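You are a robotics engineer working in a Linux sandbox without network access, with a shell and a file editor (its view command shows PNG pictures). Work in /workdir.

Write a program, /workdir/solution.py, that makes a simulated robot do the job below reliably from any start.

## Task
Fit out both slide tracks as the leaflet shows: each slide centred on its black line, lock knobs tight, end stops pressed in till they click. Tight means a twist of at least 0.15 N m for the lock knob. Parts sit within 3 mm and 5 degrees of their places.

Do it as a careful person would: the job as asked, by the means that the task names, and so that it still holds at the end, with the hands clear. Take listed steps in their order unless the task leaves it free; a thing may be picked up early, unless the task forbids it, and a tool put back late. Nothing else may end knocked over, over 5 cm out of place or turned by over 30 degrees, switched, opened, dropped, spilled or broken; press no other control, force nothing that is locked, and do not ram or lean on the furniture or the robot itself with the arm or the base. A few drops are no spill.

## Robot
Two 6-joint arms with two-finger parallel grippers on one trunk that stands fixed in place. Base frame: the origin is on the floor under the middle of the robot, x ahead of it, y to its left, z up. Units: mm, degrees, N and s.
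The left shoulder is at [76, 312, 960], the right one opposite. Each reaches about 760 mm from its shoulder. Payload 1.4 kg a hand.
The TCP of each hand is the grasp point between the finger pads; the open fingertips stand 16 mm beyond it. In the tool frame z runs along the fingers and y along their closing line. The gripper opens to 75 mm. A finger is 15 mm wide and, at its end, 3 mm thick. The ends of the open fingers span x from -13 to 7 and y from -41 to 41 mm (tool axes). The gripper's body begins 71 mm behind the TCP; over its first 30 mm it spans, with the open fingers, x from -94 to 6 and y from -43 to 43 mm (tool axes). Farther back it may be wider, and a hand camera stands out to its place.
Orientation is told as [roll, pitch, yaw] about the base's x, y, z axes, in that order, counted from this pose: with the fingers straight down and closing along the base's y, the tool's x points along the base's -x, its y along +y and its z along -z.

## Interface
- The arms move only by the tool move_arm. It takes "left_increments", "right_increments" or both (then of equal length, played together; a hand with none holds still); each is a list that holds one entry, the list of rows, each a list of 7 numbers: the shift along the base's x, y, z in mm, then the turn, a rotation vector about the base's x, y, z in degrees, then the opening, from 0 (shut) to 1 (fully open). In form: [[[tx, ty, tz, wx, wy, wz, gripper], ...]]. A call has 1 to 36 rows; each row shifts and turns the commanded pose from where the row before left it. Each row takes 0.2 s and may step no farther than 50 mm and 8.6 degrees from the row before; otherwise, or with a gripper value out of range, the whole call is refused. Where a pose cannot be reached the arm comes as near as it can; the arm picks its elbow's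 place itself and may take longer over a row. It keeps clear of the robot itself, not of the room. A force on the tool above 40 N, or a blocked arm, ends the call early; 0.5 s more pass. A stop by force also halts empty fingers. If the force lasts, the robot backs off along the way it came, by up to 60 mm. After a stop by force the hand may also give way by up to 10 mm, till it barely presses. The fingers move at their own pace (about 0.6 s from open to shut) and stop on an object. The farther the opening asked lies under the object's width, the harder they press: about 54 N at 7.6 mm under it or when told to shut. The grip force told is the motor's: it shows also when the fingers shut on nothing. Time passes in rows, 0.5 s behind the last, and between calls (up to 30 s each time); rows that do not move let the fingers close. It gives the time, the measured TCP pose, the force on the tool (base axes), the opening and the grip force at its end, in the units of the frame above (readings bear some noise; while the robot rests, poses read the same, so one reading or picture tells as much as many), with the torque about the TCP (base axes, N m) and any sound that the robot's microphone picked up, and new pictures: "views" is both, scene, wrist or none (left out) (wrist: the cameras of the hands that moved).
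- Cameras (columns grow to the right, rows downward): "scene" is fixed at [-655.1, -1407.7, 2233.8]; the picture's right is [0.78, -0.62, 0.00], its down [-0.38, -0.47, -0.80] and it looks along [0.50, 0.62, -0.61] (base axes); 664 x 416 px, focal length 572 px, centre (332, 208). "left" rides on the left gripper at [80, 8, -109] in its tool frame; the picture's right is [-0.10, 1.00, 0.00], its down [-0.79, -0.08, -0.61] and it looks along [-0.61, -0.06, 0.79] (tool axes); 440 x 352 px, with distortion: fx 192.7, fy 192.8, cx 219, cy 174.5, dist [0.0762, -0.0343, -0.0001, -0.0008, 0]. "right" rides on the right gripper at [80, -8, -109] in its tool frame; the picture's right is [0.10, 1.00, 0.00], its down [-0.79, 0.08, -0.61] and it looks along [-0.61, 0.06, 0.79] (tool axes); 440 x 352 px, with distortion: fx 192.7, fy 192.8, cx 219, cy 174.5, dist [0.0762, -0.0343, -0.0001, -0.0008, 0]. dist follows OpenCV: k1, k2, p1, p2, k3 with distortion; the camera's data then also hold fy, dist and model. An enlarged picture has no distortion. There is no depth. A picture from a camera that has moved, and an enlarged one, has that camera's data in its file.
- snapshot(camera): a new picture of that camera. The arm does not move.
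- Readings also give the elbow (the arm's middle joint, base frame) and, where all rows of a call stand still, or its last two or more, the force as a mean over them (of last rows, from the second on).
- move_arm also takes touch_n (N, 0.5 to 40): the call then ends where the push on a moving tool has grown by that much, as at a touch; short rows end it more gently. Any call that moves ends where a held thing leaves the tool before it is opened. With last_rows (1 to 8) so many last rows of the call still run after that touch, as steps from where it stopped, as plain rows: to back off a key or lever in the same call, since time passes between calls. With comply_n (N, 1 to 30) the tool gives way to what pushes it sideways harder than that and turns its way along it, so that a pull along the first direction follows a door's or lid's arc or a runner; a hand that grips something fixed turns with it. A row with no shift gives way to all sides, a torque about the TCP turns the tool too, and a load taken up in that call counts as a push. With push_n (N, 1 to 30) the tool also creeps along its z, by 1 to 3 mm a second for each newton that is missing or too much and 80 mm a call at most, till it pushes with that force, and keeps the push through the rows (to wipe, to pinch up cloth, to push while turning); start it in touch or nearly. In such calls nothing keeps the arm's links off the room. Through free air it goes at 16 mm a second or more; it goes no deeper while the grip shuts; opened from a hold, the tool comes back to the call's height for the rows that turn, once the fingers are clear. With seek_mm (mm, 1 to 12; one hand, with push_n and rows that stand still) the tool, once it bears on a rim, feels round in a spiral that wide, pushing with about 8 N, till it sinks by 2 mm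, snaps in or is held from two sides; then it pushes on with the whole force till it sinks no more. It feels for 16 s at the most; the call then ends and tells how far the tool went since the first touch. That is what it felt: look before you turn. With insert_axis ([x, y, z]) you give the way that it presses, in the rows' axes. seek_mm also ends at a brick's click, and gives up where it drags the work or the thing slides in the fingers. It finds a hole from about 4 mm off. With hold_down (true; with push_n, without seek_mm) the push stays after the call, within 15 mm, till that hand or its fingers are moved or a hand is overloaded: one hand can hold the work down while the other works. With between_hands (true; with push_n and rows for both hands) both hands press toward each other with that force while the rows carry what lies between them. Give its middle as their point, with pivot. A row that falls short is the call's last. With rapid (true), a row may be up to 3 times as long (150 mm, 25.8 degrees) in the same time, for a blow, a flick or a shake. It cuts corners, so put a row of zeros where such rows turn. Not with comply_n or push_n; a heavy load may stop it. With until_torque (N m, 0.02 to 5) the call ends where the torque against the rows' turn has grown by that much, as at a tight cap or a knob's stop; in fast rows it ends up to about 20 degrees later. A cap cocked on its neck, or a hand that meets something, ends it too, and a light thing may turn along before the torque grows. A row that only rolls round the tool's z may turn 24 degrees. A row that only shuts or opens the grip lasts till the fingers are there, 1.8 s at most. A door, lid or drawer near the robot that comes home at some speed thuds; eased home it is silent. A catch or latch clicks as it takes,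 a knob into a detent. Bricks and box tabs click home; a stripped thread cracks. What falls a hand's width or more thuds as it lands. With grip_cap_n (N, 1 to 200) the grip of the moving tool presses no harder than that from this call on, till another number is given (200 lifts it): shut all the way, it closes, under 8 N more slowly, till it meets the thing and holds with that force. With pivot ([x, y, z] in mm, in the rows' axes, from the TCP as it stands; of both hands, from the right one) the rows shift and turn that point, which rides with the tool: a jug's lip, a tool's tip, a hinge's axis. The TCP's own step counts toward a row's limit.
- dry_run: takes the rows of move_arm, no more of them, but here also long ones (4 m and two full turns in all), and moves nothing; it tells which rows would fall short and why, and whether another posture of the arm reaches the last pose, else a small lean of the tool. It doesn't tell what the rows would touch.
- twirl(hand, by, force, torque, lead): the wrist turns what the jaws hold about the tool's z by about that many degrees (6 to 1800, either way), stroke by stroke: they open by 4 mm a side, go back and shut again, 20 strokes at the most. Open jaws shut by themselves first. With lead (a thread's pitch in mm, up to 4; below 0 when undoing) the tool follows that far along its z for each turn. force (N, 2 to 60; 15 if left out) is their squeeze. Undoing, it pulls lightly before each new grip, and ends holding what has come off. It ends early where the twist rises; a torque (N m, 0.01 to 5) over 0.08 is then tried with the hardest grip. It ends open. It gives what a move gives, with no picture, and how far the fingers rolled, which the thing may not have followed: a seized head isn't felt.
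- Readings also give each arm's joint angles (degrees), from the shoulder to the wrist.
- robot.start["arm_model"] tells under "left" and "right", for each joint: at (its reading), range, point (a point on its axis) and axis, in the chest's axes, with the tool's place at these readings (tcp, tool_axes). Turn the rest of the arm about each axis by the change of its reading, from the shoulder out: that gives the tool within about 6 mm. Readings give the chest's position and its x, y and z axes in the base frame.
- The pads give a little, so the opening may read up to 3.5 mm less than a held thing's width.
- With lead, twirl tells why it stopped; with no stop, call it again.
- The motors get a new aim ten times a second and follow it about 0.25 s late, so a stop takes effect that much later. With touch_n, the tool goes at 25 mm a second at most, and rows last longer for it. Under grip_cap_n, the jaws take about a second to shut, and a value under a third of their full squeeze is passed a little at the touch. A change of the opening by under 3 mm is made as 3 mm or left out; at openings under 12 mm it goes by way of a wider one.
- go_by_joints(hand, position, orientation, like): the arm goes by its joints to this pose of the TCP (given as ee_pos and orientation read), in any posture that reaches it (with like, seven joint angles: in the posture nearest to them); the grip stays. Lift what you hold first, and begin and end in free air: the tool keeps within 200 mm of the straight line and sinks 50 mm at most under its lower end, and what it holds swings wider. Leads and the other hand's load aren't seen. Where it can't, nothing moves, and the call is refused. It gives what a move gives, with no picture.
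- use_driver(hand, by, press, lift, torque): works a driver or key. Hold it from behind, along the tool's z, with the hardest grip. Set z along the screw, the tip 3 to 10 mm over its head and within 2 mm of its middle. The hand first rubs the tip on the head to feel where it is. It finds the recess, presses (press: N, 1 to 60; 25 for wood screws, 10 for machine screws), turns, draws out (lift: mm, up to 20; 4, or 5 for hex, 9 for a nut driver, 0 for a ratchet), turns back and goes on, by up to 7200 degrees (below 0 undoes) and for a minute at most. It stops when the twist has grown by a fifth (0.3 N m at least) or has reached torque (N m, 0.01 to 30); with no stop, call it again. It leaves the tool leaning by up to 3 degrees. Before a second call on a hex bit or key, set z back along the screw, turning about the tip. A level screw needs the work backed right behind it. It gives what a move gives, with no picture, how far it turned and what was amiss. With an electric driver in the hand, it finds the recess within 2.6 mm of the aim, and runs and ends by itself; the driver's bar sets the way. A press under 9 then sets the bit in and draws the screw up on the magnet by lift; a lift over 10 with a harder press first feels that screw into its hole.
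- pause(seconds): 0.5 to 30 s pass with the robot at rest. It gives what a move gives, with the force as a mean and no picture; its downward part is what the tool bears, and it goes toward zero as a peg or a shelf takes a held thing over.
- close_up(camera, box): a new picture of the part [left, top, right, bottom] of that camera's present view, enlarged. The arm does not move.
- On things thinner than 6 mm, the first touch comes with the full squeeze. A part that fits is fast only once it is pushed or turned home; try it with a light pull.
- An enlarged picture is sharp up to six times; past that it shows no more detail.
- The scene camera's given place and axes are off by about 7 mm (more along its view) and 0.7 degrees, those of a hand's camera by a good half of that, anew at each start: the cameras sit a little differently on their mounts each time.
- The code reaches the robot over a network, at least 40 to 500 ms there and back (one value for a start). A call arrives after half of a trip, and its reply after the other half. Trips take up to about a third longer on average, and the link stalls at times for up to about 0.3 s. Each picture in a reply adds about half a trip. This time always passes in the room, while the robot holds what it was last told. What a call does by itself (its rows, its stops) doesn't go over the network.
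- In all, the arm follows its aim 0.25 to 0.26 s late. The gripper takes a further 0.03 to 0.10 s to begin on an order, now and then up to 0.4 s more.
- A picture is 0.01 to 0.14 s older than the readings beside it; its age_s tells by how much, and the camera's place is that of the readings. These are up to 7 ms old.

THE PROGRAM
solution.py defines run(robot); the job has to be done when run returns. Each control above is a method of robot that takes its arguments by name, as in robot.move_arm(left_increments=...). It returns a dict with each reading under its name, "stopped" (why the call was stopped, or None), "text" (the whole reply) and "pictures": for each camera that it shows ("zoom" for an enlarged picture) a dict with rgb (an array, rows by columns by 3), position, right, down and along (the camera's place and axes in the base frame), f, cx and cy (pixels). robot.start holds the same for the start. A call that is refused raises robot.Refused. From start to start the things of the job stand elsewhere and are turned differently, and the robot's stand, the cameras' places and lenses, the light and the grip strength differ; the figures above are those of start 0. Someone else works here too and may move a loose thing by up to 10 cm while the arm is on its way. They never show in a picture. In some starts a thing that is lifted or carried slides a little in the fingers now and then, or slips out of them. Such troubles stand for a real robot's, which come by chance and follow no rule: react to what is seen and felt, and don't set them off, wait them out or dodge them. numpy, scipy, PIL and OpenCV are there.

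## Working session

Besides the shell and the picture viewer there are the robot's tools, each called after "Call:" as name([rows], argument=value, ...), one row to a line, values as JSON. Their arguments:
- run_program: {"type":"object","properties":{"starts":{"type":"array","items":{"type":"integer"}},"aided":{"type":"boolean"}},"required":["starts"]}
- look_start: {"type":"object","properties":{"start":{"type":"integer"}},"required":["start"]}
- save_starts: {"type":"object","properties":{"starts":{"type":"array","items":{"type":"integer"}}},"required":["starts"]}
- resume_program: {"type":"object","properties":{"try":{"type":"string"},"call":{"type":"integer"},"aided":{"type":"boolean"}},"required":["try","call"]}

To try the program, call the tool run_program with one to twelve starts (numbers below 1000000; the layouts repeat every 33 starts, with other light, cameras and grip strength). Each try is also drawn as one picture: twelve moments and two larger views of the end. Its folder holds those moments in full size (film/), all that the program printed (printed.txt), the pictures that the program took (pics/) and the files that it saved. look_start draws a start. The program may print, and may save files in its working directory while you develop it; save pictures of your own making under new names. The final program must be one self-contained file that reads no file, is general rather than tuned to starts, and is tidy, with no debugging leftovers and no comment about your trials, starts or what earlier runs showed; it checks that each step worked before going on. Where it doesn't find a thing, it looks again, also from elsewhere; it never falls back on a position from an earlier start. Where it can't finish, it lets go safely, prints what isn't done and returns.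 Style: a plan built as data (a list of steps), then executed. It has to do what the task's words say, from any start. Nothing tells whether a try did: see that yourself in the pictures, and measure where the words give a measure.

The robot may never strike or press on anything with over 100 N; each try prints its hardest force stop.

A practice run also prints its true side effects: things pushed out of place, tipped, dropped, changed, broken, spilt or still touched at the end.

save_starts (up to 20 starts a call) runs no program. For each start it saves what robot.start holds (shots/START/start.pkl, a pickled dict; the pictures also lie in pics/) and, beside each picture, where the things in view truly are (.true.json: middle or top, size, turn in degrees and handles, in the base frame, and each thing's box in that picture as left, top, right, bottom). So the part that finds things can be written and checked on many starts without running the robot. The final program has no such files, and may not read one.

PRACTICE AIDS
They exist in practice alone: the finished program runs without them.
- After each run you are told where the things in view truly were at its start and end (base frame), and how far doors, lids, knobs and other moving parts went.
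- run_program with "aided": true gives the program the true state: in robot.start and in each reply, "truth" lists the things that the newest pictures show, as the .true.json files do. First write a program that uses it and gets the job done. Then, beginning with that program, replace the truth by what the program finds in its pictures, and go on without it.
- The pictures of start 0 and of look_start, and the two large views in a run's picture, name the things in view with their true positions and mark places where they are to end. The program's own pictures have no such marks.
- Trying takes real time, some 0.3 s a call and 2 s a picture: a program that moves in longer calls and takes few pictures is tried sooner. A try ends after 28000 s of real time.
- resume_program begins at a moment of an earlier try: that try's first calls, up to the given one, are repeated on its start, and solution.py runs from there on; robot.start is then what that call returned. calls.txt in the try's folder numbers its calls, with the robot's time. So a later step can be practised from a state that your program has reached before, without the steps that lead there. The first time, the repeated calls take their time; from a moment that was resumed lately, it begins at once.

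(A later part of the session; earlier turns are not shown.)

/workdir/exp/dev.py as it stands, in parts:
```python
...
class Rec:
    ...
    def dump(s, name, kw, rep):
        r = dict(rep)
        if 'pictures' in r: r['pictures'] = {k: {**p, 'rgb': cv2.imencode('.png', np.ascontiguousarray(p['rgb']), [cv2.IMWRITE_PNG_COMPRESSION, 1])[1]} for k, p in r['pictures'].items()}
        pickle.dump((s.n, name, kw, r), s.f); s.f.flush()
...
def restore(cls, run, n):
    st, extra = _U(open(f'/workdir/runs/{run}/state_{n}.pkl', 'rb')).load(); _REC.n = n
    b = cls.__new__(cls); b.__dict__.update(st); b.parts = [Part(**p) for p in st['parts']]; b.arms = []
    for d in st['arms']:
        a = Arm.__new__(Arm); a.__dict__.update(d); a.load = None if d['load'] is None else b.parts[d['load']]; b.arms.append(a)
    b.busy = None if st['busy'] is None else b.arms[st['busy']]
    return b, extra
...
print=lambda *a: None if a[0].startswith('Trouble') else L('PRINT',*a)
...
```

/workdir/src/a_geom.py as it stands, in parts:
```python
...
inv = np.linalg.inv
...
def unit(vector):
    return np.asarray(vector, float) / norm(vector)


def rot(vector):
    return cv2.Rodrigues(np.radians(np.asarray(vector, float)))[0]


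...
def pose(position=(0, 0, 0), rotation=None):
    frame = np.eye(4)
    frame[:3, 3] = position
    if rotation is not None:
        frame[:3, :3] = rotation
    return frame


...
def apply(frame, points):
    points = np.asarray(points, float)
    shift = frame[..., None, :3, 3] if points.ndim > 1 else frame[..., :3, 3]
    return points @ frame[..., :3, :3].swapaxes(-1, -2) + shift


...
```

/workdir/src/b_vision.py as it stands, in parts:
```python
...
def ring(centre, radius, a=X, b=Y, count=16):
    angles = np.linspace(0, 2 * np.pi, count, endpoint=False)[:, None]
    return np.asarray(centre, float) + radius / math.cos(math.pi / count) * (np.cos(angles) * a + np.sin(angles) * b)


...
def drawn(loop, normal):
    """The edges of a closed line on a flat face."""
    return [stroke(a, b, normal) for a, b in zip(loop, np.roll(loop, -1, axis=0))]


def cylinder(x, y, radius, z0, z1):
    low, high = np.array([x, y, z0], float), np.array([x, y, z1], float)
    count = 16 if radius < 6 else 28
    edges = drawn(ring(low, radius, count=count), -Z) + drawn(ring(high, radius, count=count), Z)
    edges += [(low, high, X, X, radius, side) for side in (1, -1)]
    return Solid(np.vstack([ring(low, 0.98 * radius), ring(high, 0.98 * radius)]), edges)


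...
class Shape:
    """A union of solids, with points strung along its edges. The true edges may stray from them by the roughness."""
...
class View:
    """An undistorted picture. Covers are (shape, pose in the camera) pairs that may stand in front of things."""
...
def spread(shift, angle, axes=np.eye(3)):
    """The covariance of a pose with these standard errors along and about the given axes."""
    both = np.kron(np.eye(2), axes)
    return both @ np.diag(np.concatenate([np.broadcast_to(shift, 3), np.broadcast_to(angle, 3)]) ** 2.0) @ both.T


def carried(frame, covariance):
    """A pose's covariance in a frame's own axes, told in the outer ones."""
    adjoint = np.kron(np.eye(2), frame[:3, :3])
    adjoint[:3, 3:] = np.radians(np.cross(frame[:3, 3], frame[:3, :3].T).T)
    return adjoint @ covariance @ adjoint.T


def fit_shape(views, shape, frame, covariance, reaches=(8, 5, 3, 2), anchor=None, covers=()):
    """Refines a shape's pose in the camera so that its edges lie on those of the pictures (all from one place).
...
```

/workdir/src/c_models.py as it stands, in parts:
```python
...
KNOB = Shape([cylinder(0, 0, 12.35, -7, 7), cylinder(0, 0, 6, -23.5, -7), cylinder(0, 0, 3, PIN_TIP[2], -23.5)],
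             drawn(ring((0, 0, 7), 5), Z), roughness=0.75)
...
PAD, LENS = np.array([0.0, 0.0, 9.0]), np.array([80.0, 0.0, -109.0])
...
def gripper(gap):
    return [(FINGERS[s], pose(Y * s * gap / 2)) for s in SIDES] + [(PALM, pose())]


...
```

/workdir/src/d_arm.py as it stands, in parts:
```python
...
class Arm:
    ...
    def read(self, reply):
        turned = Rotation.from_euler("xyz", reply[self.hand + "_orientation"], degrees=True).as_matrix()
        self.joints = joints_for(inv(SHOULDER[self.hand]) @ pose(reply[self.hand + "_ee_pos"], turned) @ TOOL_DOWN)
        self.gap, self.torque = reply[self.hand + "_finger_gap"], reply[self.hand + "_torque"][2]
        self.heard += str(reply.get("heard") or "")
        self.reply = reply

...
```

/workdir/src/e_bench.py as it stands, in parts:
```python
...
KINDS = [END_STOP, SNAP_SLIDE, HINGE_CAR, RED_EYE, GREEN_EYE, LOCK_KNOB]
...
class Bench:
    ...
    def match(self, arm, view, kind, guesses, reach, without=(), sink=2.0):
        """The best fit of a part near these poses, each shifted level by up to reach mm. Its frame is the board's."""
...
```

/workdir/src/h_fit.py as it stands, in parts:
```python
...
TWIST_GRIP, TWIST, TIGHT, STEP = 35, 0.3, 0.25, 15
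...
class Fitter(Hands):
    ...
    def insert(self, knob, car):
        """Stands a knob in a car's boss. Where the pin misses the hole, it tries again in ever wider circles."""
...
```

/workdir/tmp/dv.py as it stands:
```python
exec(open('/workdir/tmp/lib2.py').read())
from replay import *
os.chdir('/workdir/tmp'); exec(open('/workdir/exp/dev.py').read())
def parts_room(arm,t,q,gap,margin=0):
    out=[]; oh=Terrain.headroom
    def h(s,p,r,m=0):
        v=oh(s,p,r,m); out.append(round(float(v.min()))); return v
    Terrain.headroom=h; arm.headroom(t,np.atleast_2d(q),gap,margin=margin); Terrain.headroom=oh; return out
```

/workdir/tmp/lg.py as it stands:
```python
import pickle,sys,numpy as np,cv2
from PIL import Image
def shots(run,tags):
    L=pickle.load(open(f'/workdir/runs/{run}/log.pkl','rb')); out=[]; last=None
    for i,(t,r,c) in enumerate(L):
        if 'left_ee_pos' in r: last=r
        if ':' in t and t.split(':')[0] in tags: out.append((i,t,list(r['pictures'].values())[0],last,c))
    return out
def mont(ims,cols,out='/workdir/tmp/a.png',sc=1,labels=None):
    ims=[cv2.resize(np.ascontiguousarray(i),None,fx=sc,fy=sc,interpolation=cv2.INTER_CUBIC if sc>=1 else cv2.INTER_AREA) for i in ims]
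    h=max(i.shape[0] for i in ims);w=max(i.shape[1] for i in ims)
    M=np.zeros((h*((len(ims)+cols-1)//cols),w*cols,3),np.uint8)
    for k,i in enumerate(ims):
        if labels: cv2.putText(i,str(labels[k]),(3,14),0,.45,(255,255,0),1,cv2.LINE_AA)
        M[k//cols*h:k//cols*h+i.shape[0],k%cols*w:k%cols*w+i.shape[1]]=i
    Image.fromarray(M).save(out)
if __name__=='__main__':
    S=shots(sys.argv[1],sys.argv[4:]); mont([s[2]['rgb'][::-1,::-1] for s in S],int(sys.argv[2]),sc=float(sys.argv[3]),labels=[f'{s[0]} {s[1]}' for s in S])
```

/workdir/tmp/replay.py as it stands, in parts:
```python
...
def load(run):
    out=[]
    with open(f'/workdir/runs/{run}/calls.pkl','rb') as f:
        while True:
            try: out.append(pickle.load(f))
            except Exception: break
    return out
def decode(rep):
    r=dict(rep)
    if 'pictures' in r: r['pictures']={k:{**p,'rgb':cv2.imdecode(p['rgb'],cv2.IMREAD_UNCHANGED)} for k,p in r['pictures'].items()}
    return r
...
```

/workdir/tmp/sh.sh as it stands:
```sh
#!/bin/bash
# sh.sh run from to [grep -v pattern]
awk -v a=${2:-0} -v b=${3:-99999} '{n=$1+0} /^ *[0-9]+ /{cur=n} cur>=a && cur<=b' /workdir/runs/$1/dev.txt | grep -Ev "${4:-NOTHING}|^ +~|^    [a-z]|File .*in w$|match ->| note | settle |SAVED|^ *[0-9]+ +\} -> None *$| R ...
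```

View /workdir/tmp/p.png

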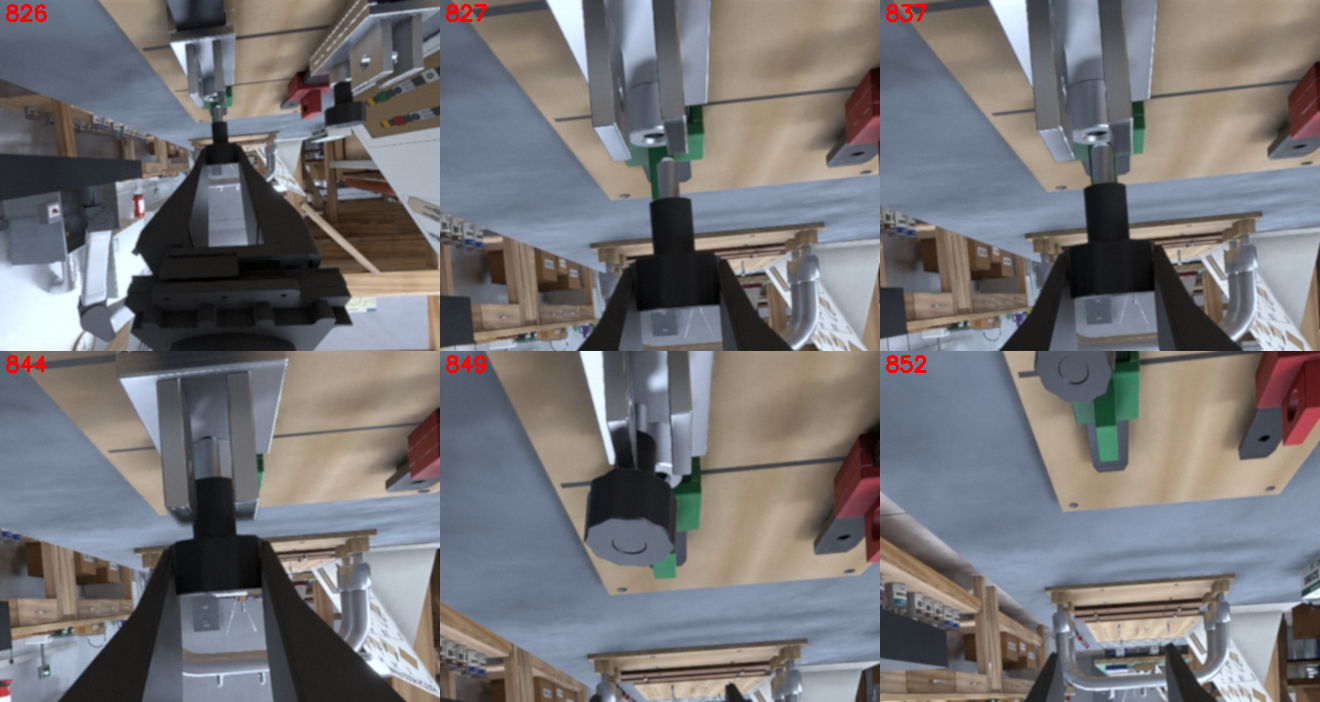

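```bash
cd /workdir && cat tmp/lib2.py; grep -h "see_load" runs/035_start*/dev.txt | wc -l; python - <<'E'
import re,glob
import numpy as np
# error of see_load for knobs while inserting
for d in sorted(glob.glob('/workdir/runs/03[1-5]_start*')):
    ins=False; o=[]
    for l in open(d+'/dev.txt'):
        if re.match(r' *\d+ +insert ',l): ins=True; o.append([])
        if re.match(r' *\d+ +(twist|STEP)',l): ins=False
        m=re.match(r' *(\d+) +see_load (\w+) View -> (\w+) \[(.*?)\]\[(.*?)\].* last ([\d.]+)/(\d+) TRUTH d\[(.*?)\]',l)
        if ins and m: o[-1].append((m.group(1),m.group(2)[0],m.group(3)[0],np.array(m.group(5).split(),float),m.group(6),m.group(7),np.array(m.group(8).split(),float)))
    for x in o:
        if x:
            print(d[-11:],len(x),x[-1][0],x[-1][1],''.join(y[2] for y in x),x[-1][3].round(0),x[-1][4],x[-1][5],np.median([y[6] for y in x[-3:]],axis=0).round(1))
E
```

```text
import pickle,sys,time,glob,os
for _f in sorted(glob.glob('/workdir/src/[a-z]_*.py')): exec(compile(open(_f).read(),_f,'exec'))
sys.path.insert(0,'/workdir/tmp')
from lg import shots,mont
np.set_printoptions(precision=2,suppress=True,linewidth=200)
def campose(p):
    u,_,v=np.linalg.svd(np.array([p['right'],p['down'],p['along']]).T); return pose(p['position'],u@v)
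def draw(view,items,sc=1):
    im=cv2.resize(view.rgb,None,fx=sc,fy=sc,interpolation=cv2.INTER_CUBIC)
    for k,(sh,fr) in enumerate(items):
        for p in view.outline(sh,fr)[1]:
            cv2.circle(im,tuple(int(round(x*16)) for x in (p+.5)*sc-.5),12,[(255,0,255),(0,255,255),(255,0,0),(0,255,0)][k%4],-1,cv2.LINE_AA,4)
    return im
489
/031_start4 3 654 l TTT [  -0. -120.   -1.] 0.64 109 [ 0.9 -1.5  0.7]
/031_start4 3 867 l TTF [  -0. -120.   -0.] 0.50 104 [-0.1 -1.9  0.6]
/031_start7 4 543 l TTTT [  -0. -125.    0.] 0.80 100 [ 4.3 -0.9 -0.1]
/031_start7 8 839 l TTTTTTTT [  -1. -127.   -0.] 0.80 98 [3.3 1.7 0.1]
/031_start8 3 543 l TTT [  -0. -121.   -0.] 0.66 100 [ 1.4 -1.8  0.4]
/031_start8 3 821 l TTT [  -0. -126.   -1.] 0.79 98 [-0.3 -3.5 -0.4]
032_start10 4 537 l TTTT [  -0. -134.   -0.] 0.60 102 [ 2.1 -0.9  0. ]
032_start10 3 689 l TTT [  -1. -129.    0.] 0.76 101 [-0.4 -1.6  0.8]
032_start11 4 573 l TTTT [  -0. -136.   -1.] 0.61 101 [ 2.  -0.1 -0.1]
032_start11 4 909 l TTTT [   0. -135.    0.] 0.61 100 [ 1.9 -0.3 -0.2]
032_start12 4 637 l TTTT [   0. -135.   -1.] 0.77 101 [ 1.5  0.  -0.1]
032_start12 3 881 l TTT [  13. -127.   29.] 0.83 115 [ 1.8 -0.3  0.2]
032_start13 5 591 l TTTTT [  -0. -122.   -1.] 0.48 108 [-0.3 -1.8  0.1]
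032_start13 3 772 l TTT [  -0. -127.   -1.] 0.66 85 [ 1.3 -0.6  0.5]
032_start15 4 535 l TTTT [   0. -126.    0.] 0.81 101 [ 1.9 -0.6  0.3]
032_start15 3 840 l TTT [   0. -121.    1.] 0.65 80 [-0.5 -1.3  0.5]
032_start16 4 593 l TTTT [  -0. -120.   -0.] 0.71 102 [ 0.8 -1.7  0.2]
032_start16 3 770 l TTT [  -0. -140.   -0.] 0.75 104 [ 2.  -0.6 -0.5]
/032_start2 4 586 l TTTT [   0. -135.    0.] 0.65 103 [ 2.2 -0.9 -0.2]
/032_start2 8 821 l TTTTTTTT [   0. -122.    0.] 0.68 100 [-1.2 -1.6  0.8]
/032_start3 6 592 l TTTTTT [  -0. -120.   -1.] 0.71 112 [ 1.4 -1.7  0.5]
/032_start3 4 966 l TTTT [   0. -135.    1.] 0.79 101 [ 1.6 -0.2 -0.3]
/032_start5 4 606 r TTTT [  -2. -135.   -1.] 0.78 100 [ 2.8 -0.8 -0.3]
/032_start5 3 888 l TTT [  -0. -128.   -0.] 0.77 104 [-0.3 -1.   0.1]
/032_start6 3 557 l TTF [   0. -120.    0.] 0.55 112 [ 1.5 -2.7  0.1]
/032_start6 3 806 l TTT [  -0. -121.   -1.] 0.74 101 [ 2.5 -0.7 -0.1]
034_start10 3 691 l TTT [  -0. -127.   -0.] 0.77 104 [-0.7 -1.7  0.2]
/035_start0 4 592 l TTTT [   0. -134.    1.] 0.76 102 [ 2.8 -1.1 -0.3]
/035_start0 3 906 l TTT [   0. -121.    0.] 0.50 102 [ 0.8 -1.1  0.9]
/035_start1 5 607 l TTTTT [  -0. -130.   -0.] 0.79 103 [ 2.8 -0.8 -0.3]
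/035_start1 5 869 l TTTTT [   1. -125.    1.] 0.63 103 [ 4.7 -1.4 -0.4]
035_start17 7 533 l TTTTTTF [   0. -120.    0.] 0.64 100 [ 0.2 -1.5  0.4]
035_start17 3 745 l TTT [  -0. -127.   -0.] 0.67 94 [ 2.9 -0.7  0.5]
035_start18 4 597 l TTTT [   0. -120.    0.] 0.76 106 [ 2.7 -1.1  0.1]
035_start18 13 873 l TTTTTTTTTTTTT [   0. -126.    1.] 0.78 103 [ 0.1 -2.3 -0.2]
035_start19 1 599 l T [-166.   -0.  -70.] 0.86 47 [-1.3  1.3  0.9]
035_start19 1 606 l T [-166.    0.  -70.] 0.91 49 [-1.3  1.9  0.8]
035_start19 3 635 r TTT [   0. -136.    0.] 0.82 100 [ 1.5 -0.6  0. ]
035_start19 5 854 l TTTTT [   0. -127.    0.] 0.51 110 [-0.4 -1.8  0.4]
035_start37 5 638 l TTTTT [  -0. -121.   -1.] 0.56 81 [ 0.8 -1.5  0.5]
035_start37 3 876 l TTT [  -0. -128.    0.] 0.78 106 [ 2.5  0.  -0.4]
035_start38 4 581 r TTTT [   0. -135.    0.] 0.78 99 [ 2.  -0.6 -0.4]
035_start38 3 782 l TTT [  -0. -128.   -0.] 0.75 102 [-0.3 -1.7 -0.1]
035_start40 4 552 l TTTT [   0. -135.    0.] 0.76 102 [ 2.6 -0.4 -0.4]
035_start40 10 757 l TTTTTTTTTT [   0. -142.    1.] 0.53 99 [-0.4 -1.3 -0.1]
035_start43 4 603 l TTTT [   0. -135.    1.] 0.65 102 [ 2.9 -0.6 -0.8]
035_start43 7 844 l TTTTTTT [  -0. -125.   -0.] 0.84 99 [-0.3 -3.1 -0.1]
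035_start45 4 538 l TTTT [   0. -135.    1.] 0.79 102 [ 2.1 -0.8 -0.2]
035_start45 3 688 l TTT [  15. -127.   30.] 0.83 115 [1.4 0.1 0.7]
035_start47 4 610 l TTTT [   0. -135.    1.] 0.77 102 [ 0.3 -0.7 -0.1]
035_start47 4 771 l TTTT [  -0. -135.   -0.] 0.79 102 [ 1.3  0.6 -0.2]
/035_start9 4 600 l TTTT [   0. -135.    1.] 0.78 101 [ 2.9 -0.6 -0.3]
/035_start9 3 813 l TTT [  -0. -127.   -0.] 0.69 79 [ 1.9  1.6 -0.3]
```

```bash
cd /workdir && cat > tmp/kb.py <<'E'
exec(open('/workdir/tmp/dv.py').read())
import re
data=[]
for d in sorted(glob.glob('/workdir/runs/035_start*')):
    run=d.split('/')[-1]; calls=load(run)
    n=max(int(x.split('_')[-1][:-4]) for x in glob.glob(d+'/state_*.pkl')); b,_=restore(Fitter,run,n)
    kind=None
    for l in open(d+'/dev.txt'):
        m=re.match(r' *\d+ +pick <(.*?) \[',l)
        if m: kind=m.group(1)
        m=re.match(r' *(\d+) +see_load (\w+) (.*?)-> True \[(.*?)\]\[(.*?)\] -> \[(.*?)\]\[(.*?)\] last ([\d.]+)/(\d+) TRUTH d\[(.*?)\]',l)
        if m and 'View' in m.group(3):
            n=int(m.group(1)); arm=[a for a in b.arms if a.hand==m.group(2)][0]
            v=[np.array(m.group(i).split(),float) for i in (4,5,6,7,10)]
            held=pose(v[0],rot(v[1])); world=pose(v[2],rot(v[3])); tool=world@inv(held)
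            k=n
            while arm.hand+'_finger_gap' not in calls[k][3]: k-=1
            gap=calls[k][3][arm.hand+'_finger_gap']
            pic=decode(calls[n][3])['pictures']['zoom']
            true=inv(tool)@pose(-v[4])@world
            data.append((run,n,kind,pic,arm.mount,gap,held,true))
pickle.dump(data,open('/workdir/tmp/kb.pkl','wb')); print(len(data))
import collections
o=collections.defaultdict(list)
for run,n,kind,pic,mount,gap,held,true in data:
    sh=[k for k in KINDS if k.name==kind][0].shape
    a,t=apply(inv(mount)@held,sh.middle),apply(inv(mount)@true,sh.middle); o[kind].append((a-t)@unit(t))
for k,v in o.items(): sys.stdout.write(f'{k} {len(v)} {np.mean(v):.2f} {np.std(v):.2f} {np.percentile(v,[0,10,50,90,100]).round(1)}\n')
E
python tmp/kb.py
```

```text
Traceback (most recent call last):
  File "/workdir/tmp/kb.py", line 22, in <module>
    pickle.dump(data,open('/workdir/tmp/kb.pkl','wb')); print(len(data))
                                                        ~~~~~^^^^^^^^^^^
  File "<string>", line 121, in <lambda>
AttributeError: 'int' object has no attribute 'startswith'
```

```bash
cd /workdir && echo "import builtins; print=builtins.print" >> tmp/dv.py && python tmp/kb.py && cat > tmp/kb2.py <<'E'
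exec(open('/workdir/tmp/dv.py').read())
data=[d for d in pickle.load(open('/workdir/tmp/kb.pkl','rb')) if d[2]=='lock knob']
views=[View(pic,[(s,inv(mount)@f) for s,f in gripper(gap)]) for run,n,kind,pic,mount,gap,held,true in data]
def knob(rh,rs,rp,zt,zs,zp,zb=-7): return Shape([cylinder(0,0,rh,zb,zt),cylinder(0,0,rs,zs,zb),cylinder(0,0,rp,zp,zs)],drawn(ring((0,0,zt),5),Z),roughness=0.75)
for dims in [(12.35,6,3,7,-23.5,-35),(12.35,5.85,3,7,-23.5,-35),(12.1,6,3,7,-23.5,-35),(12.35,6,3,7,-23,-35),(12.35,6,3,7,-23.5,-34.5),(12.35,6,3,6.6,-23.5,-35),(12.2,5.9,2.95,6.9,-23,-34.7),(12.2,5.85,2.9,6.8,-23,-34.6)]:
    sh=knob(*dims); o=[]
    for v,(run,n,kind,pic,mount,gap,held,true) in zip(views,data):
        h=true
        for _ in range(2):
            cov=carried(inv(h)@pose(PAD),spread((2.5,0.5,2.5),(.75,3,.75)))
            f=fit_shape([v],sh,inv(mount)@h,cov); h=mount@f.frame
        a,t=apply(f.frame,KNOB.middle),apply(inv(mount)@true,KNOB.middle); o.append(((a-t)@unit(t),f.score))
    o=np.array(o); print(dims,f'{o[:,0].mean():.2f} {o[:,0].std():.2f}',np.percentile(o[:,0],[0,10,50,90,100]).round(1),f'score {o[:,1].mean():.3f}')
E
python tmp/kb2.py
```

```text
285
end stop 94 -0.37 0.99 [-2.2 -1.7 -0.4  1.1  2.1]
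snap slide 26 -0.35 0.41 [-1.1 -1.  -0.3  0.   0.6]
hinge car 26 -0.10 0.72 [-1.3 -1.1 -0.1  0.7  1.8]
red eye slide 12 -0.03 0.49 [-0.8 -0.8  0.1  0.6  0.7]
green eye slide 12 -0.11 0.39 [-0.8 -0.6 -0.   0.3  0.5]
lock knob 115 2.15 1.24 [-2.4  0.8  2.2  3.4  5.5]
(12.35, 6, 3, 7, -23.5, -35) 1.88 1.02 [-1.1  0.6  1.9  3.1  4.4] score 0.817
(12.35, 5.85, 3, 7, -23.5, -35) 1.21 0.92 [-1.1  0.1  1.2  2.4  3.4] score 0.816
(12.1, 6, 3, 7, -23.5, -35) 1.78 1.07 [-2.   0.5  1.9  3.   4.4] score 0.816
(12.35, 6, 3, 7, -23, -35) 0.38 0.88 [-2.3 -0.6  0.3  1.5  2.9] score 0.800
(12.35, 6, 3, 7, -23.5, -34.5) 1.86 1.05 [-1.1  0.6  1.9  3.1  4.1] score 0.815
(12.35, 6, 3, 6.6, -23.5, -35) 0.53 0.96 [-2.6 -0.7  0.4  1.7  3.3] score 0.815
(12.2, 5.9, 2.95, 6.9, -23, -34.7) -0.11 0.81 [-1.9 -1.1 -0.2  0.8  2.5] score 0.814
(12.2, 5.85, 2.9, 6.8, -23, -34.6) -0.65 0.79 [-2.2 -1.6 -0.7  0.3  2. ] score 0.812
```

```bash
cd /workdir && W=210 bash tmp/sh.sh 035_start19 575 625 "identify"
```

```text
 575 loc right True <green eye slide [-47.9 -74.2 0][0 0 -89.7]> last 0.87/265 TRUTH d[0.1 -0.2 0] yaw -90.0 tilt 0
 576 dr r dp[-0.6 0.6 -0.7] at[-48.6 -82.4 29.8] F[1.3, 0.6, -0.4] gap40.3
 578 loc right True <green eye slide [-48.2 -76.4 0.1][0 0 -89.8]> last 0.86/261 TRUTH d[-0.2 -0.4 0.1] yaw -90.0 tilt 0
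 579 dr r dp[5.4 0.5 3.3] at[-42.6 -70.5 33.8] F[-1.8, -0.9, 0.3] gap40.3
 581 loc right True <green eye slide [-48.2 -74.7 0][0 0 -89.8]> last 0.87/206 TRUTH d[-0.2 0.3 0] yaw -90.0 tilt 0
 582 dr r dp[-0.8 1.1 -0.9] at[-48.8 -73.6 29.6] F[-0.6, 0.6, 0.0] gap40.3
 583 dr r dp[2.4 0.9 1.2] at[-46.4 -72.7 75.9] F[1.0, 0.5, -2.0] gap40.3
 585 loc right True <green eye slide [-48.1 -74.6 -0.1][0 0 -90]> last 0.90/225 TRUTH d[-0.1 0.4 -0.1] yaw -90.0 tilt 0
 585 } -> True 
 585 STEP screw a lock knob tight in the port hinge car 
 585 insert <lock knob [239.7 237.6 -0.1][-111.5 25.3 114.4]> <hinge car [48.7 0.6 -0.6][0 0 -90.2]> { 
 585 PLAN <lock knob [239.7 237.6 -0.1][-111.5 25.3 114.4]> left w 25.6 o 40 lean 43 > 45 to [9.3 199 12.3][-104.1 37.9 104.1] False 1.2s
 585 pick <lock knob [239.7 237.6 -0.1][-111.5 25.3 114.4]> Carry { 
 586 dr r dp[5.3 -2.2 5.5] at[-187.2 -252.1 242.4] F[1.3, -0.8, 1.3] gap40.3
 587 grip 39.60 -> True gap 40.1 force 0.1 at[-193.9 661 240.2]
 588 dr l dp[-1.5 -1.2 3.2] at[232.5 239.1 54.6] F[-0.8, -0.3, 1.0] gap40.1
 589 loc left True <lock knob [239.7 232 0.2][-112.4 25.6 113.6]> last 0.86/83 TRUTH d[-0.7 -3 0] yaw 65.0 tilt 90
 590 dr l dp[-1.5 0.5 -0.4] at[232.6 235.2 28.2] F[2.7, -1.4, 0.5] gap40.1
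 591 dr l dp[-1.1 1.4 -0.1] at[232.9 236.2 6.6] F[0.9, 0.3, 1.2] gap40.1
 592 dr l dp[-0.1 -0.1 0.5] at[234 234.7 7.1] F[3.3, -0.9, -0.5] gap40.1
 593 grip 0 -> True gap 23.3 force 57.5 at[233.6 234.7 6.4]
 594 dr l dp[-0.2 2.3 -5.2] at[233.4 237 46.2] F[-5.4, 2.2, -0.4] gap23.3
 595 see_load left otherwise=() -> True [-1 0 8][166 0 69.6] -> [238.7 234 40.4][-112.3 25.5 113.9] last 0.98/45 TRUTH d[-0.7 -3.1 1.2] yaw 63.0 tilt 89
 595 put_down left [9.3 199 12.3][-104.1 37.9 104.1] { 
 597 dr l dp[-2.3 -0.6 -2.5] at[2.1 202.4 44.9] F[-0.4, -1.1, 1.1] gap23.0
 599 see_load left View -> True [1 0.1 9.9][-165.7 0 -70.2] -> [7.9 199.3 36.9][-103.9 37.9 104.3] last 0.86/47 TRUTH d[-1.3 1.3 0.9] yaw 49.0 tilt 89
 600 dr l dp[-2.3 0.8 -1.9] at[2.3 203.7 23.3] F[0.3, -0.4, 1.8] gap23.0
 601 >> {'stopped': 'stopped in row 5 (left hand): the force on the tool passed its limit at 40 N (the readings are from after the stop); 
 602 drive -> False l dp[-2.4 -0.5 2.7] at[2.2 202.4 21.9] F[-0.2, -0.3, 0.6] gap23.0
 602 TROUBLE Trouble('the left arm was stopped: stopped in row 5 (left hand): the force on the tool passed its limit at 40 
 602 recover { 
 603 dr l dp[0.9 -0.1 -0.4] at[3.1 202.3 66.5] F[-1.4, 0.9, -2.1] gap23.0
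 603 set_aside left { 
 603 put_down left [9.3 199 12.3][-104.1 37.9 104.1] { 
 604 dr l dp[-0.7 0.1 -2.9] at[3.9 203 47.3] F[0.5, -0.8, 1.1] gap23.0
 606 see_load left View -> True [1 0.1 10][-165.7 0 -70.2] -> [9 200 38.9][-103.5 37.7 104.2] last 0.91/49 TRUTH d[-1.3 1.9 0.8] yaw 48.0 tilt 89
 607 dr l dp[-1.7 -0.3 -2] at[2.7 202.7 23.2] F[-0.1, 0.0, 0.7] gap23.0
 608 dr l dp[-0.8 -0.1 -1.4] at[3.6 202.9 23.8] F[0.1, -1.3, -1.4] gap23.0
 609 dr l dp[-0.4 -1.1 2.4] at[4 201.9 21.6] F[-1.6, -0.1, 2.8] gap23.0
 610 grip 37.00 -> True gap 37.0 force 0.0 at[5.1 201.2 20.7]
 611 dr l dp[1.7 -1.1 -0.2] at[6.8 200.1 65.5] F[-0.1, -0.2, -1.5] gap37.0
 613 loc left True <lock knob [10.1 198.7 13][-103.2 37 105.4]> last 0.89/75 TRUTH d[-1.1 1.8 0.7] yaw 50.0 tilt 90
 613 insert <lock knob [10.1 198.7 13][-103.2 37 105.4]> <hinge car [48.7 0.6 -0.6][0 0 -90.2]> { 
 613 PLAN <lock knob [10.1 198.7 13][-103.2 37 105.4]> right w 25.6 o 40 lean 44 > 45 to [48.6 -18 65.9][0 0 -30.2] True 0.4s
 613 pick <lock knob [10.1 198.7 13][-103.2 37 105.4]> Carry { 
 614 dr l dp[-0.6 1.1 1.7] at[-190.7 663.3 243.4] F[1.9, -0.4, -0.9] gap37.0
 615 dr r dp[5.8 2.8 2] at[11.1 205.5 66.6] F[-0.9, -3.4, 1.1] gap40.3
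 616 loc right True <lock knob [8 199.8 11.9][-104.1 36.8 105.3]> last 0.90/120 TRUTH d[-3.2 3 -0.2] yaw 50.0 tilt 90
 617 dr r dp[3.8 0.1 0.1] at[6.9 203.9 40.5] F[1.1, 0.4, 1.5] gap40.3
 618 dr r dp[2.1 -1.3 7] at[5.1 202.5 25.4] F[-1.9, -2.7, 4.5] gap40.3
 619 dr r dp[4.6 4 3.5] at[7.7 207.8 21.8] F[-0.2, -1.8, 2.9] gap40.3
 620 dr r dp[4.4 3.3 3.7] at[7.4 207.1 22.1] F[1.6, 2.6, 3.2] gap40.1
 621 dr r dp[4.4 3.3 3.6] at[7.4 207.1 22] F[1.0, 1.8, 4.3] gap40.1
 622 grip 0 -> True gap 23.3 force 58.1 at[5.7 204.6 21.3]
 623 dr r dp[3.7 -0.4 -3.1] at[9.4 204.2 63.1] F[-0.1, -0.1, -1.2] gap23.0
 624 see_load right otherwise=() -> True [-4.4 0.1 11.9][0.1 -136.2 0.2] -> [13.3 201 51.6][-102.9 37.1 105.8] last 0.92/100 TRUTH d[-0.9 0.1 0.2] yaw 47.0 tilt 88
 625 dr r dp[0.9 -1.4 -2.5] at[39.6 -13.7 99] F[0.0, 0.0, 1.4] gap23.0
```

```bash
cd /workdir && W=170 bash tmp/sh.sh 035_start1 1022 1050 "identify"; echo; W=170 bash tmp/sh.sh 035_start18 738 765 "identify"
```

```text
1022 grip 40 -> True gap 39.8 force 0.0 at[-46 -3.5 90.3]
1023 dr r dp[1.9 -0.5 0.9] at[-52.6 -20 94.7] F[-0.2, 0.2, 1.7] gap39.8
1025 loc right True <hinge car [-47 -0.3 -0.8][0 0 -89.5]> last 0.77/394 TRUTH d[1 -0.3 -0.7] yaw -90.0 tilt 0
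1025 loc right True <lock knob [-49.6 -20 55.8][0 0 0]> last 0.80/101 TRUTH d[-1.6 -1 1.8] yaw -152.0 tilt 0
1026 dr r dp[0.3 -0.6 -0.7] at[-54.8 -21.4 63] F[-1.0, 0.3, 1.5] gap39.8
1027 dr r dp[1.9 -0.7 0.1] at[-46.1 -26.9 63.8] F[-6.1, -1.6, 0.5] gap39.8
1028 grip 0 35 -> True gap 23.7 force 30.9 at[-47.3 -26.1 64.3]
1029 dr r dp[1.3 -1.3 0.3] at[-51.9 -14.8 64.1] F[-3.9, -3.9, -0.8] gap24.8
1029 tighten right { 
1030 dr r dp[0.8 -1.6 -0.2] at[-50.9 -16.3 63.8] F[-4.6, -3.1, -0.6] gap24.8
1031 dr r dp[0.2 -0.1 0.2] at[-50.6 -16.2 64] F[-6.0, -3.5, 0.0] gap24.6
1031 } -> False 
1032 grip 40 200 -> True gap 39.8 force 0.0 at[-50.9 -15.5 64.6]
1033 dr r dp[1.5 -1 0.2] at[-46.5 -27.3 64] F[-5.1, -0.6, -0.8] gap39.8
1034 grip 0 35 -> True gap 24.8 force 31.9 at[-47 -27.2 63.8]
1035 >> {'stopped': 'stopped in row 18 (right hand): the held thing left the tool; the commanded pose is now the measured one'}
1036 drive -> False r dp[-22.8 -11.3 0.2] at[-76 -24.9 64] F[1.1, 1.0, 1.0] gap0.0
1036 tighten right { 
1037 dr r dp[0.2 -1.1 -0.3] at[-75.9 -25.9 63.6] F[-2.7, -1.7, 0.0] gap0.0
1037 } -> False 
1038 grip 40 200 -> True gap 40.0 force 0.1 at[-75.8 -25.8 63.7]
1039 dr r dp[-1.2 2.1 0.4] at[-49.2 -24.2 64.2] F[-5.7, -2.5, -0.4] gap40.0
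1040 grip 0 35 -> True gap 24.8 force 31.3 at[-48.9 -24.1 64.3]
1041 dr r dp[0.9 -0.4 0.9] at[-52.3 -14 64.6] F[-3.5, -3.8, -0.5] gap24.8
1041 tighten right { 
1042 dr r dp[0.7 -0.9 0.1] at[-51.5 -14.7 64.7] F[-4.5, -3.8, -0.5] gap24.8
1043 dr r dp[0.3 -0.5 0] at[-51.1 -15.1 64.7] F[-3.8, -3.5, -0.6] gap24.6
1043 } -> True 
1044 grip 40 200 -> True gap 39.6 force 0.1 at[-51.5 -15.2 64.8]
1045 dr r dp[-1 0.1 -2.6] at[-52.4 -15.1 92.1] F[0.0, 0.3, -1.0] gap39.6
1047 loc right True <hinge car [-48.3 -0.3 -0.1][0 0 -90.7]> last 0.83/400 TRUTH d[-0.3 0.7 0.1] yaw -91.0 tilt 0
1047 loc right True <lock knob [-49.6 -18.3 55][0 0 0]> last 0.80/102 TRUTH d[-1.6 1.7 1] yaw 141.0 tilt 0
1047 STEP press an end stop into the open end of the port track 
1047 PLAN <end stop [-70.9 306.4 -10.3][0 0 31.7]> left w 34 o 48 lean 0 > 0 to [-140 150 -12][0 0 -80] False 1.0s
1047 pick <end stop [-70.9 306.4 -10.3][0 0 31.7]> Carry { 
1048 dr r dp[1.3 0.1 1.7] at[-341.3 -415.2 244.5] F[1.3, -0.8, 1.8] gap39.6
1049 grip 48.00 -> True gap 48.3 force 0.0 at[-338.2 490 240.6]
1050 dr l dp[2.2 -0.5 1.2] at[-68.7 305.9 59.9] F[-4.6, 0.7, 0.3] gap48.3

 738 dr r dp[-0.7 -1.1 -0.8] at[39.6 -22.3 62.5] F[-0.4, 0.6, 0.5] gap39.7
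 739 dr r dp[-0.6 -1 -1.3] at[47.4 -28.1 62] F[-5.9, -1.9, -0.1] gap39.7
 740 grip 0 35 -> True gap 23.4 force 31.3 at[48.6 -28.3 61.1]
 741 dr r dp[-1.4 1.1 -2.3] at[41 -12.4 60.9] F[-4.7, -3.8, -1.4] gap23.4
 742 grip 40 200 -> True gap 40.3 force 0.1 at[41.2 -12.5 61]
 743 dr r dp[-0.4 -0.9 -1.6] at[47.6 -28 61.6] F[-6.5, -0.7, 0.9] gap40.3
 744 grip 0 35 -> True gap 23.4 force 30.9 at[47.6 -28.1 61.2]
 745 dr r dp[0 -0.4 -1.6] at[42.4 -13.9 61.6] F[-5.6, -5.2, 0.1] gap25.0
 745 tighten right { 
 746 dr r dp[0.2 -0.8 -0.2] at[42.8 -14.5 61.5] F[-5.7, -4.0, -0.3] gap25.0
 747 dr r dp[0.3 -0.6 0.1] at[43.3 -14.9 61.6] F[-4.5, -2.4, 0.7] gap24.6
 747 } -> False 
 748 grip 40 200 -> True gap 39.7 force 0.0 at[44.1 -15.5 61.5]
 749 dr r dp[0.2 -0.6 -1.9] at[48.2 -27.7 61.3] F[-6.3, -0.8, 0.2] gap39.7
 750 grip 0 35 -> True gap 25.0 force 31.3 at[48.5 -27.6 62.7]
 751 >> {'stopped': 'stopped in row 17 (right hand): the held thing left the tool; the commanded pose is now the measured one'}
 752 drive -> False r dp[-23.2 -10.7 -1.5] at[19.2 -24.2 61.8] F[0.7, 0.9, 0.1] gap0.0
 752 tighten right { 
 753 dr r dp[-0.3 -1.4 -0.6] at[18.8 -25.4 61.2] F[-2.6, -1.0, 0.7] gap0.0
 753 } -> False 
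 754 grip 40 200 -> True gap 40.0 force 0.1 at[18.8 -25.2 61.3]
 755 dr r dp[-1.7 1.4 -3.2] at[46.3 -25.6 60] F[-9.6, -1.4, -0.7] gap40.0
 756 dr r dp[-0.8 2.1 0.4] at[47.2 -25 63.6] F[1.0, 0.5, -0.2] gap40.0
 757 dr r dp[-2.2 0.2 -3.8] at[45.8 -26.8 59.4] F[6.2, 0.9, -0.1] gap40.0
 758 dr r dp[-1 0.2 -0.3] at[47 -26.9 62.9] F[-4.6, -0.7, -0.5] gap40.0
 759 grip 0 35 -> True gap 24.6 force 32.3 at[47.8 -26.6 64.9]
 760 dr r dp[0.3 0.6 1.2] at[42.7 -12.9 64.4] F[-5.0, -4.6, 0.0] gap25.0
 760 tighten right { 
 761 dr r dp[0.2 -0.5 0] at[43.1 -13.2 64.4] F[-4.6, -4.4, 0.5] gap24.6
 762 dr r dp[0.2 -0.5 0.1] at[43.4 -13.6 64.5] F[-4.6, -4.3, 0.0] gap24.6
 762 } -> False 
 763 grip 40 200 -> True gap 40.6 force 0.0 at[43.9 -13.5 64.6]
 764 dr r dp[-0.6 -0.1 1.4] at[43.4 -13.7 96] F[-1.3, -1.1, -1.1] gap40.6
```

```bash
cd /workdir && python - <<'E'
import re,glob
for d in sorted(glob.glob('/workdir/runs/03[25]_start*')):
    L=open(d+'/dev.txt').read().split('\n'); o=[]
    for i,l in enumerate(L):
        if re.match(r' *\d+ +tighten ',l):
            p=L[i-1]; s=[re.search(r'T(-?[\d.]+)$',p).group(1)+('!' if 'False' in p else '')]
            j=i+1
            while '} ->' not in L[j]:
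                m=re.search(r'T(-?[\d.]+)$',L[j]); 
                if m: s.append(m.group(1))
                j+=1
            o.append(l.split()[2][0]+' '.join(s)+('=T' if 'True' in L[j] else '=F'))
    print(d[-11:],' | '.join(o))
E
grep -E "^ *(600|602|609|618|620) +drive" runs/035_start19/dev.txt | cut -c1-220; python - <<'E'
import sys; sys.path.insert(0,'/workdir/tmp')
from replay import *
c=load('035_start19'); print(c[601][2]); print(c[601][3]['text'])
E
```

```text
032_start10 l-0.03! 0.39 0.55=T | l-0.01! 0.46 0.55=T | l0.01! 0.51 0.57=T | l-0.03! 0.02=F | l0.02! 0.02=F | l0.02! 0.36 0.52=T
032_start11 l0.55 0.48 0.47=T | l0.05! 0.58 0.6=T | l-0.04! 0.35 0.47=T | l0.01! 0.57 0.6=T
032_start12 r0.31 0.13=F | r0.02! 0.03=F | r0.04! 0.75 0.85=T | r-0.01! 0.33 0.26=T
032_start13 l0.56 0.51 0.55=T | l0.64 0.62 0.69=T | l-0.01! 0.17=F | l0.02! 0.0=F | l0.0! 0.02=F | l0.01! 0.42 0.43=T | l0.01! 0.33 0.32=T | l-0.06! 0.19=F | l-0.05! 0.27 0.36=T
032_start14 
032_start15 l-0.02! 0.07=F | r0.67 0.64 0.72=T | r0.77 0.65 0.67=T | l0.0! 0.42 0.52=T | l-0.02! 0.26 0.3=T | l0.28 0.34 0.51=T
032_start16 r0.03! 0.67 0.67=T | r0.0! 0.04=F | r0.0! 0.08=F | r-0.02! 0.19=F | r0.02! 0.36 0.51=T
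032_start19 
/032_start2 l-0.02! 0.09=F | l-0.04! 0.44 0.35=T | l0.01! 0.45 0.56=T
/032_start3 r0.48 0.31 0.16=F | r-0.03! 0.57 0.57=T | r-0.02! 0.59 0.61=T | r0.5 0.42 0.17=F | r-0.02! 0.54 0.54=T | r0.0! 0.3 0.34=T
/032_start5 r0.32 0.31 0.31=T | r-0.01! 0.31 0.31=T | r0.01! 0.56 0.74=T | r0.26 0.51 0.64=T | r0.02! 0.56 0.56=T
/032_start6 l0.5 0.43 0.33=T | l0.65 0.61 0.55=T | l-0.03! 0.09=F | l0.31 0.48 0.59=T | l0.28 0.54 0.59=T
/035_start0 r0.01! 0.42 0.69=T | r0.31 0.28 0.59=T
/035_start1 r0.4 0.21=F | r-0.03! 0.55 0.49=T | r0.31 0.32 0.18=F | r0.01! 0.01=F | r0.26 0.33 0.26=T
035_start17 r-0.01! 0.29 0.35=T | r0.01! 0.67 0.78=T | r0.28 0.43 0.49=T
035_start18 r0.5 0.45 0.24=F | r0.01! 0.05=F | r0.26 0.25 0.16=F | r0.39 0.41 0.22=F | r0.04! 0.04=F | r0.4 0.42 0.27=T | r0.02! 0.57 0.69=T
035_start19 r-0.02! 0.24=F | r-0.01! 0.46 0.58=T | r-0.02! 0.32 0.32=T
035_start37 r0.6 0.58 0.56=T | r0.48 0.44 0.31=T | r0.02! 0.28 0.31=T
035_start38 r-0.02! 0.32 0.31=T | r0.02! 0.23=F | r-0.02! 0.18=F | r-0.03! 0.39 0.35=T
035_start40 l0.0! 0.21=F | l0.52 0.46 0.41=T | l-0.01! 0.54 0.64=T
035_start43 l-0.04! 0.76 0.75=T | l-0.03! 0.74 0.69=T
035_start45 r0.31 0.26 0.18=F | r-0.03! 0.7 0.82=T | r0.51 0.71 0.7=T | r0.51 0.48 0.56=T
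035_start47 l0.57 0.51 0.52=T | l0.0! 0.11=F | l0.02! 0.28 0.41=T | l0.33 0.43 0.47=T
/035_start9 l-0.03! 0.51 0.47=T | l0.02! 0.32 0.34=T | l0.35 0.43 0.5=T
 600     drive -> True l t978.0 n1 q[-39.  36. 119. -18.   1.   0.] dq[-0.11  0.06  0.17  0.23 -0.04 -0.15] dp[-2.3  0.8 -1.9] at[  2.3 203.7  23.3] F[0.3, -0.4, 1.8] gap23.0 T0.06
 602    drive -> False l t980.5 n1 q[-40.  36. 119. -18.   1.   0.] dq[-0.23 -0.66 -0.08  1.21 -0.06 -0.17] dp[-2.4 -0.5  2.7] at[  2.2 202.4  21.9] F[-0.2, -0.3, 0.6] gap23.0 T-0.05
 609     drive -> True l t990.9 n1 q[-39.  36. 119. -19.   1.   0.] dq[-0.09 -0.37 -0.15  0.53  0.12 -0.02] dp[-0.4 -1.1  2.4] at[  4.  201.9  21.6] F[-1.6, -0.1, 2.8] gap23.0 T0.01
 618     drive -> True r t1011.5 n1 q[ 59.  63.  74.  49.  41. -75.] dq[-0.34 -0.93  0.02  0.73 -0.02 -0.04] dp[ 2.1 -1.3  7. ] at[  5.1 202.5  25.4] F[-1.9, -2.7, 4.5] gap40.3 T0.02
 620     drive -> True r t1015.0 n1 q[ 59.  64.  73.  48.  42. -75.] dq[-0.25 -0.11 -0.83 -0.29  0.17 -0.07] dp[4.4 3.3 3.7] at[  7.4 207.1  22.1] F[1.6, 2.6, 3.2] gap40.1 T-0.14
{'left_increments': [[[1.8967248072703455, -1.6215027549063734, 1.6614252011214887, -0.26356468801727523, -0.16154603466806497, -0.02930171937620058, 0.0], [1.890335454492913, -1.6119418184123333, 1.6764766901839039, -0.26316123262180596, -0.16191279924778354, -0.029820784271086597, 0.0], [1.1359810069424157, -0.4163372861099788, -2.1102664542719083, -0.11901717306197536, -0.20421012469546548, -0.01427734505759672, 0.0], [1.1179812724603266, -0.39927737313507805, -2.11091015624649, -0.11866747012749075, -0.20447956608586862, -0.01412775775414316, 0.0], [0.0, 0.0, 0.0, 0.0, 0.0, 0.0, 0.0]]]}
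time_s: 979.5
left_ee_pos: [415.7, 3.3, 770.9]
left_orientation: [-0.8, -42.7, -39.9]
left_contact_force: [-0.5, 0.2, -0.4]
left_torque: [-0.02, -0.03, 0.02]
left_finger_gap: 23.0
left_finger_force: 57.9
left_joint angles: [39.4, 35.9, 0.0, 119.2, -17.7, 88.9, -0.3]
left_elbow: [194.9, 189.1, 1174.1]
right_ee_pos: [223.0, -460.6, 997.4]
right_orientation: [-0.3, -10.8, -44.8]
right_contact_force: [0.3, -0.3, -0.3]
right_torque: [0.01, 0.0, 0.01]
right_finger_gap: 40.3
right_finger_force: 0.0
right_joint angles: [-44.3, -9.7, 0.0, 108.5, 70.3, 90.4, 0.4]
right_elbow: [43.1, -282.8, 1220.0]
left joints allow a turn about the tool's z of: [120.0, -120.0]
chest position: [-0.0, 0.0, 960.1]
chest axes: [[1.0, 0.0, 0.0], [0.0, 1.0, 0.0], [0.0, 0.0, 1.0]]
stops so far: 2, the hardest at 40 N
stopped in row 5 (left hand): the force on the tool passed its limit at 40 N (the readings are from after the stop); the commanded pose is now the measured one
```

```bash
cd /workdir && python - <<'E'
import re,glob
import numpy as np
T=[]
for d in sorted(glob.glob('/workdir/runs/03[125]_start*')):
    L=open(d+'/dev.txt').read().split('\n'); o=[]; last=None; step=''
    sl=[]
    for i,l in enumerate(L):
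        m=re.match(r' *\d+ +STEP (.*)',l)
        if m:
            if 'knob' in step and last: o.append(last)
            if 'check' in step: o.append(' '.join(sl))
            step=m.group(1); last=None
        m=re.match(r' *(\d+) +locate (\w+) .*-> True <(.*?) \[(.*?)\].* last ([\d.]+)/(\d+) TRUTH d\[(.*?)\]',l)
        if m:
            e=np.array(m.group(4).split(),float); dd=np.array(m.group(7).split(),float)
            if m.group(3)=='hinge car': last=f'{m.group(2)[0]} est {e[1]:.1f} true {e[1]-dd[1]:.0f}'
            if 'check' in step: sl.append(f'{e[1]-np.sign(e[1])*75:.1f}/{e[1]-dd[1]-np.sign(e[1])*75:.0f}')
        if 'knob' in step and 'drive -> True' in l and 'grip 0 grip_cap' in L[i-1] and 'tighten' not in L[i+1]: T.append(float(re.search(r'T(-?[\d.]+)$',l).group(1)))
    print(d[-11:],' | '.join(o))
print(len(T),np.percentile(T,[0,1,10,50,90,97,99,100]))
E
```

```text
/031_start4 r est 0.9 true 0 | r est -1.7 true -2 | 0.9/1 0.4/0 -0.1/0 -0.3/0
/031_start7 l est 0.6 true 0 | l est -1.3 true -1 | 0.8/1 -0.1/0 0.2/0 0.4/0
/031_start8 r est 0.3 true -1 | r est 0.9 true 1 | -0.4/-1 0.9/1 -0.5/-1 -0.1/0
032_start10 l est 1.2 true 0
032_start11 l est 0.9 true 1 | l est 1.4 true 1 | 0.1/0 0.1/0 -0.9/-1 0.1/0
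032_start12 r est -0.1 true 0 | r est -0.0 true 0 | 0.0/0 -0.3/0 -0.5/-1 0.0/0
032_start13 l est 0.1 true 0 | l est 1.1 true 1 | 1.4/1 0.0/0 0.8/1 0.2/0
032_start14 
032_start15 r est -1.1 true -2 | l est -0.1 true 0 | 0.1/0 0.3/0 1.2/1 0.3/0
032_start16 r est -1.3 true -1 | r est 0.6 true 1 | 0.3/0 0.1/0 0.2/0 0.5/0
032_start19 
/032_start2 l est 1.0 true 1 | l est 1.0 true 1 | 0.5/0 0.4/0 0.6/1 0.4/0
/032_start3 r est -0.2 true 0 | r est 0.4 true 0 | 0.4/0 0.3/0 0.0/0 -0.4/0
/032_start5 r est -0.6 true 0 | r est -1.2 true -1 | 1.1/1 0.3/0 0.4/0 -0.1/0
/032_start6 l est 0.3 true 0 | l est 0.4 true 0 | 1.0/1 -1.0/-1 0.2/0 0.3/0
/035_start0 r est 1.0 true 1 | r est -1.5 true -2 | 0.5/0 -0.2/-1 0.6/0 -0.8/-1
/035_start1 r est -1.2 true -2 | r est -0.3 true -1 | 0.6/0 0.3/0 -0.6/-1 0.8/1
035_start17 r est 1.0 true 1 | r est 0.3 true 0 | 0.8/1 -0.4/0 -0.4/0 0.4/0
035_start18 r est 0.6 true 0 | r est -0.6 true -1 | 0.1/0 0.8/1 -0.5/-1 0.0/0
035_start19 r est -1.1 true -1 | r est -0.4 true 0 | 0.2/0 0.0/0 -0.1/0 0.3/0
035_start37 r est 0.2 true -1 | r est 0.9 true 1 | 0.3/0 -0.2/0 -1.1/-1 0.0/0
035_start38 r est -0.7 true -1 | r est 0.4 true 1 | 0.5/0 0.1/0 0.0/0 0.5/0
035_start40 l est -0.3 true 1 | l est -0.0 true 0 | -1.2/-1 0.1/0 0.2/0 0.3/0
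035_start43 l est 1.6 true 1
035_start45 r est 0.1 true 0 | r est -1.1 true -1 | -0.2/0 1.0/1 -0.1/0 0.0/0
035_start47 l est -1.8 true -1 | l est 0.1 true 0 | 0.1/0 -0.6/-1 0.2/0 -1.1/-1
/035_start9 l est -0.6 true -1 | l est -1.2 true 0 | 0.1/0 0.5/0 0.5/0 0.6/1
808 [-0.1    -0.08    0.03    0.06    0.09    0.11    0.1793  0.24  ]
```

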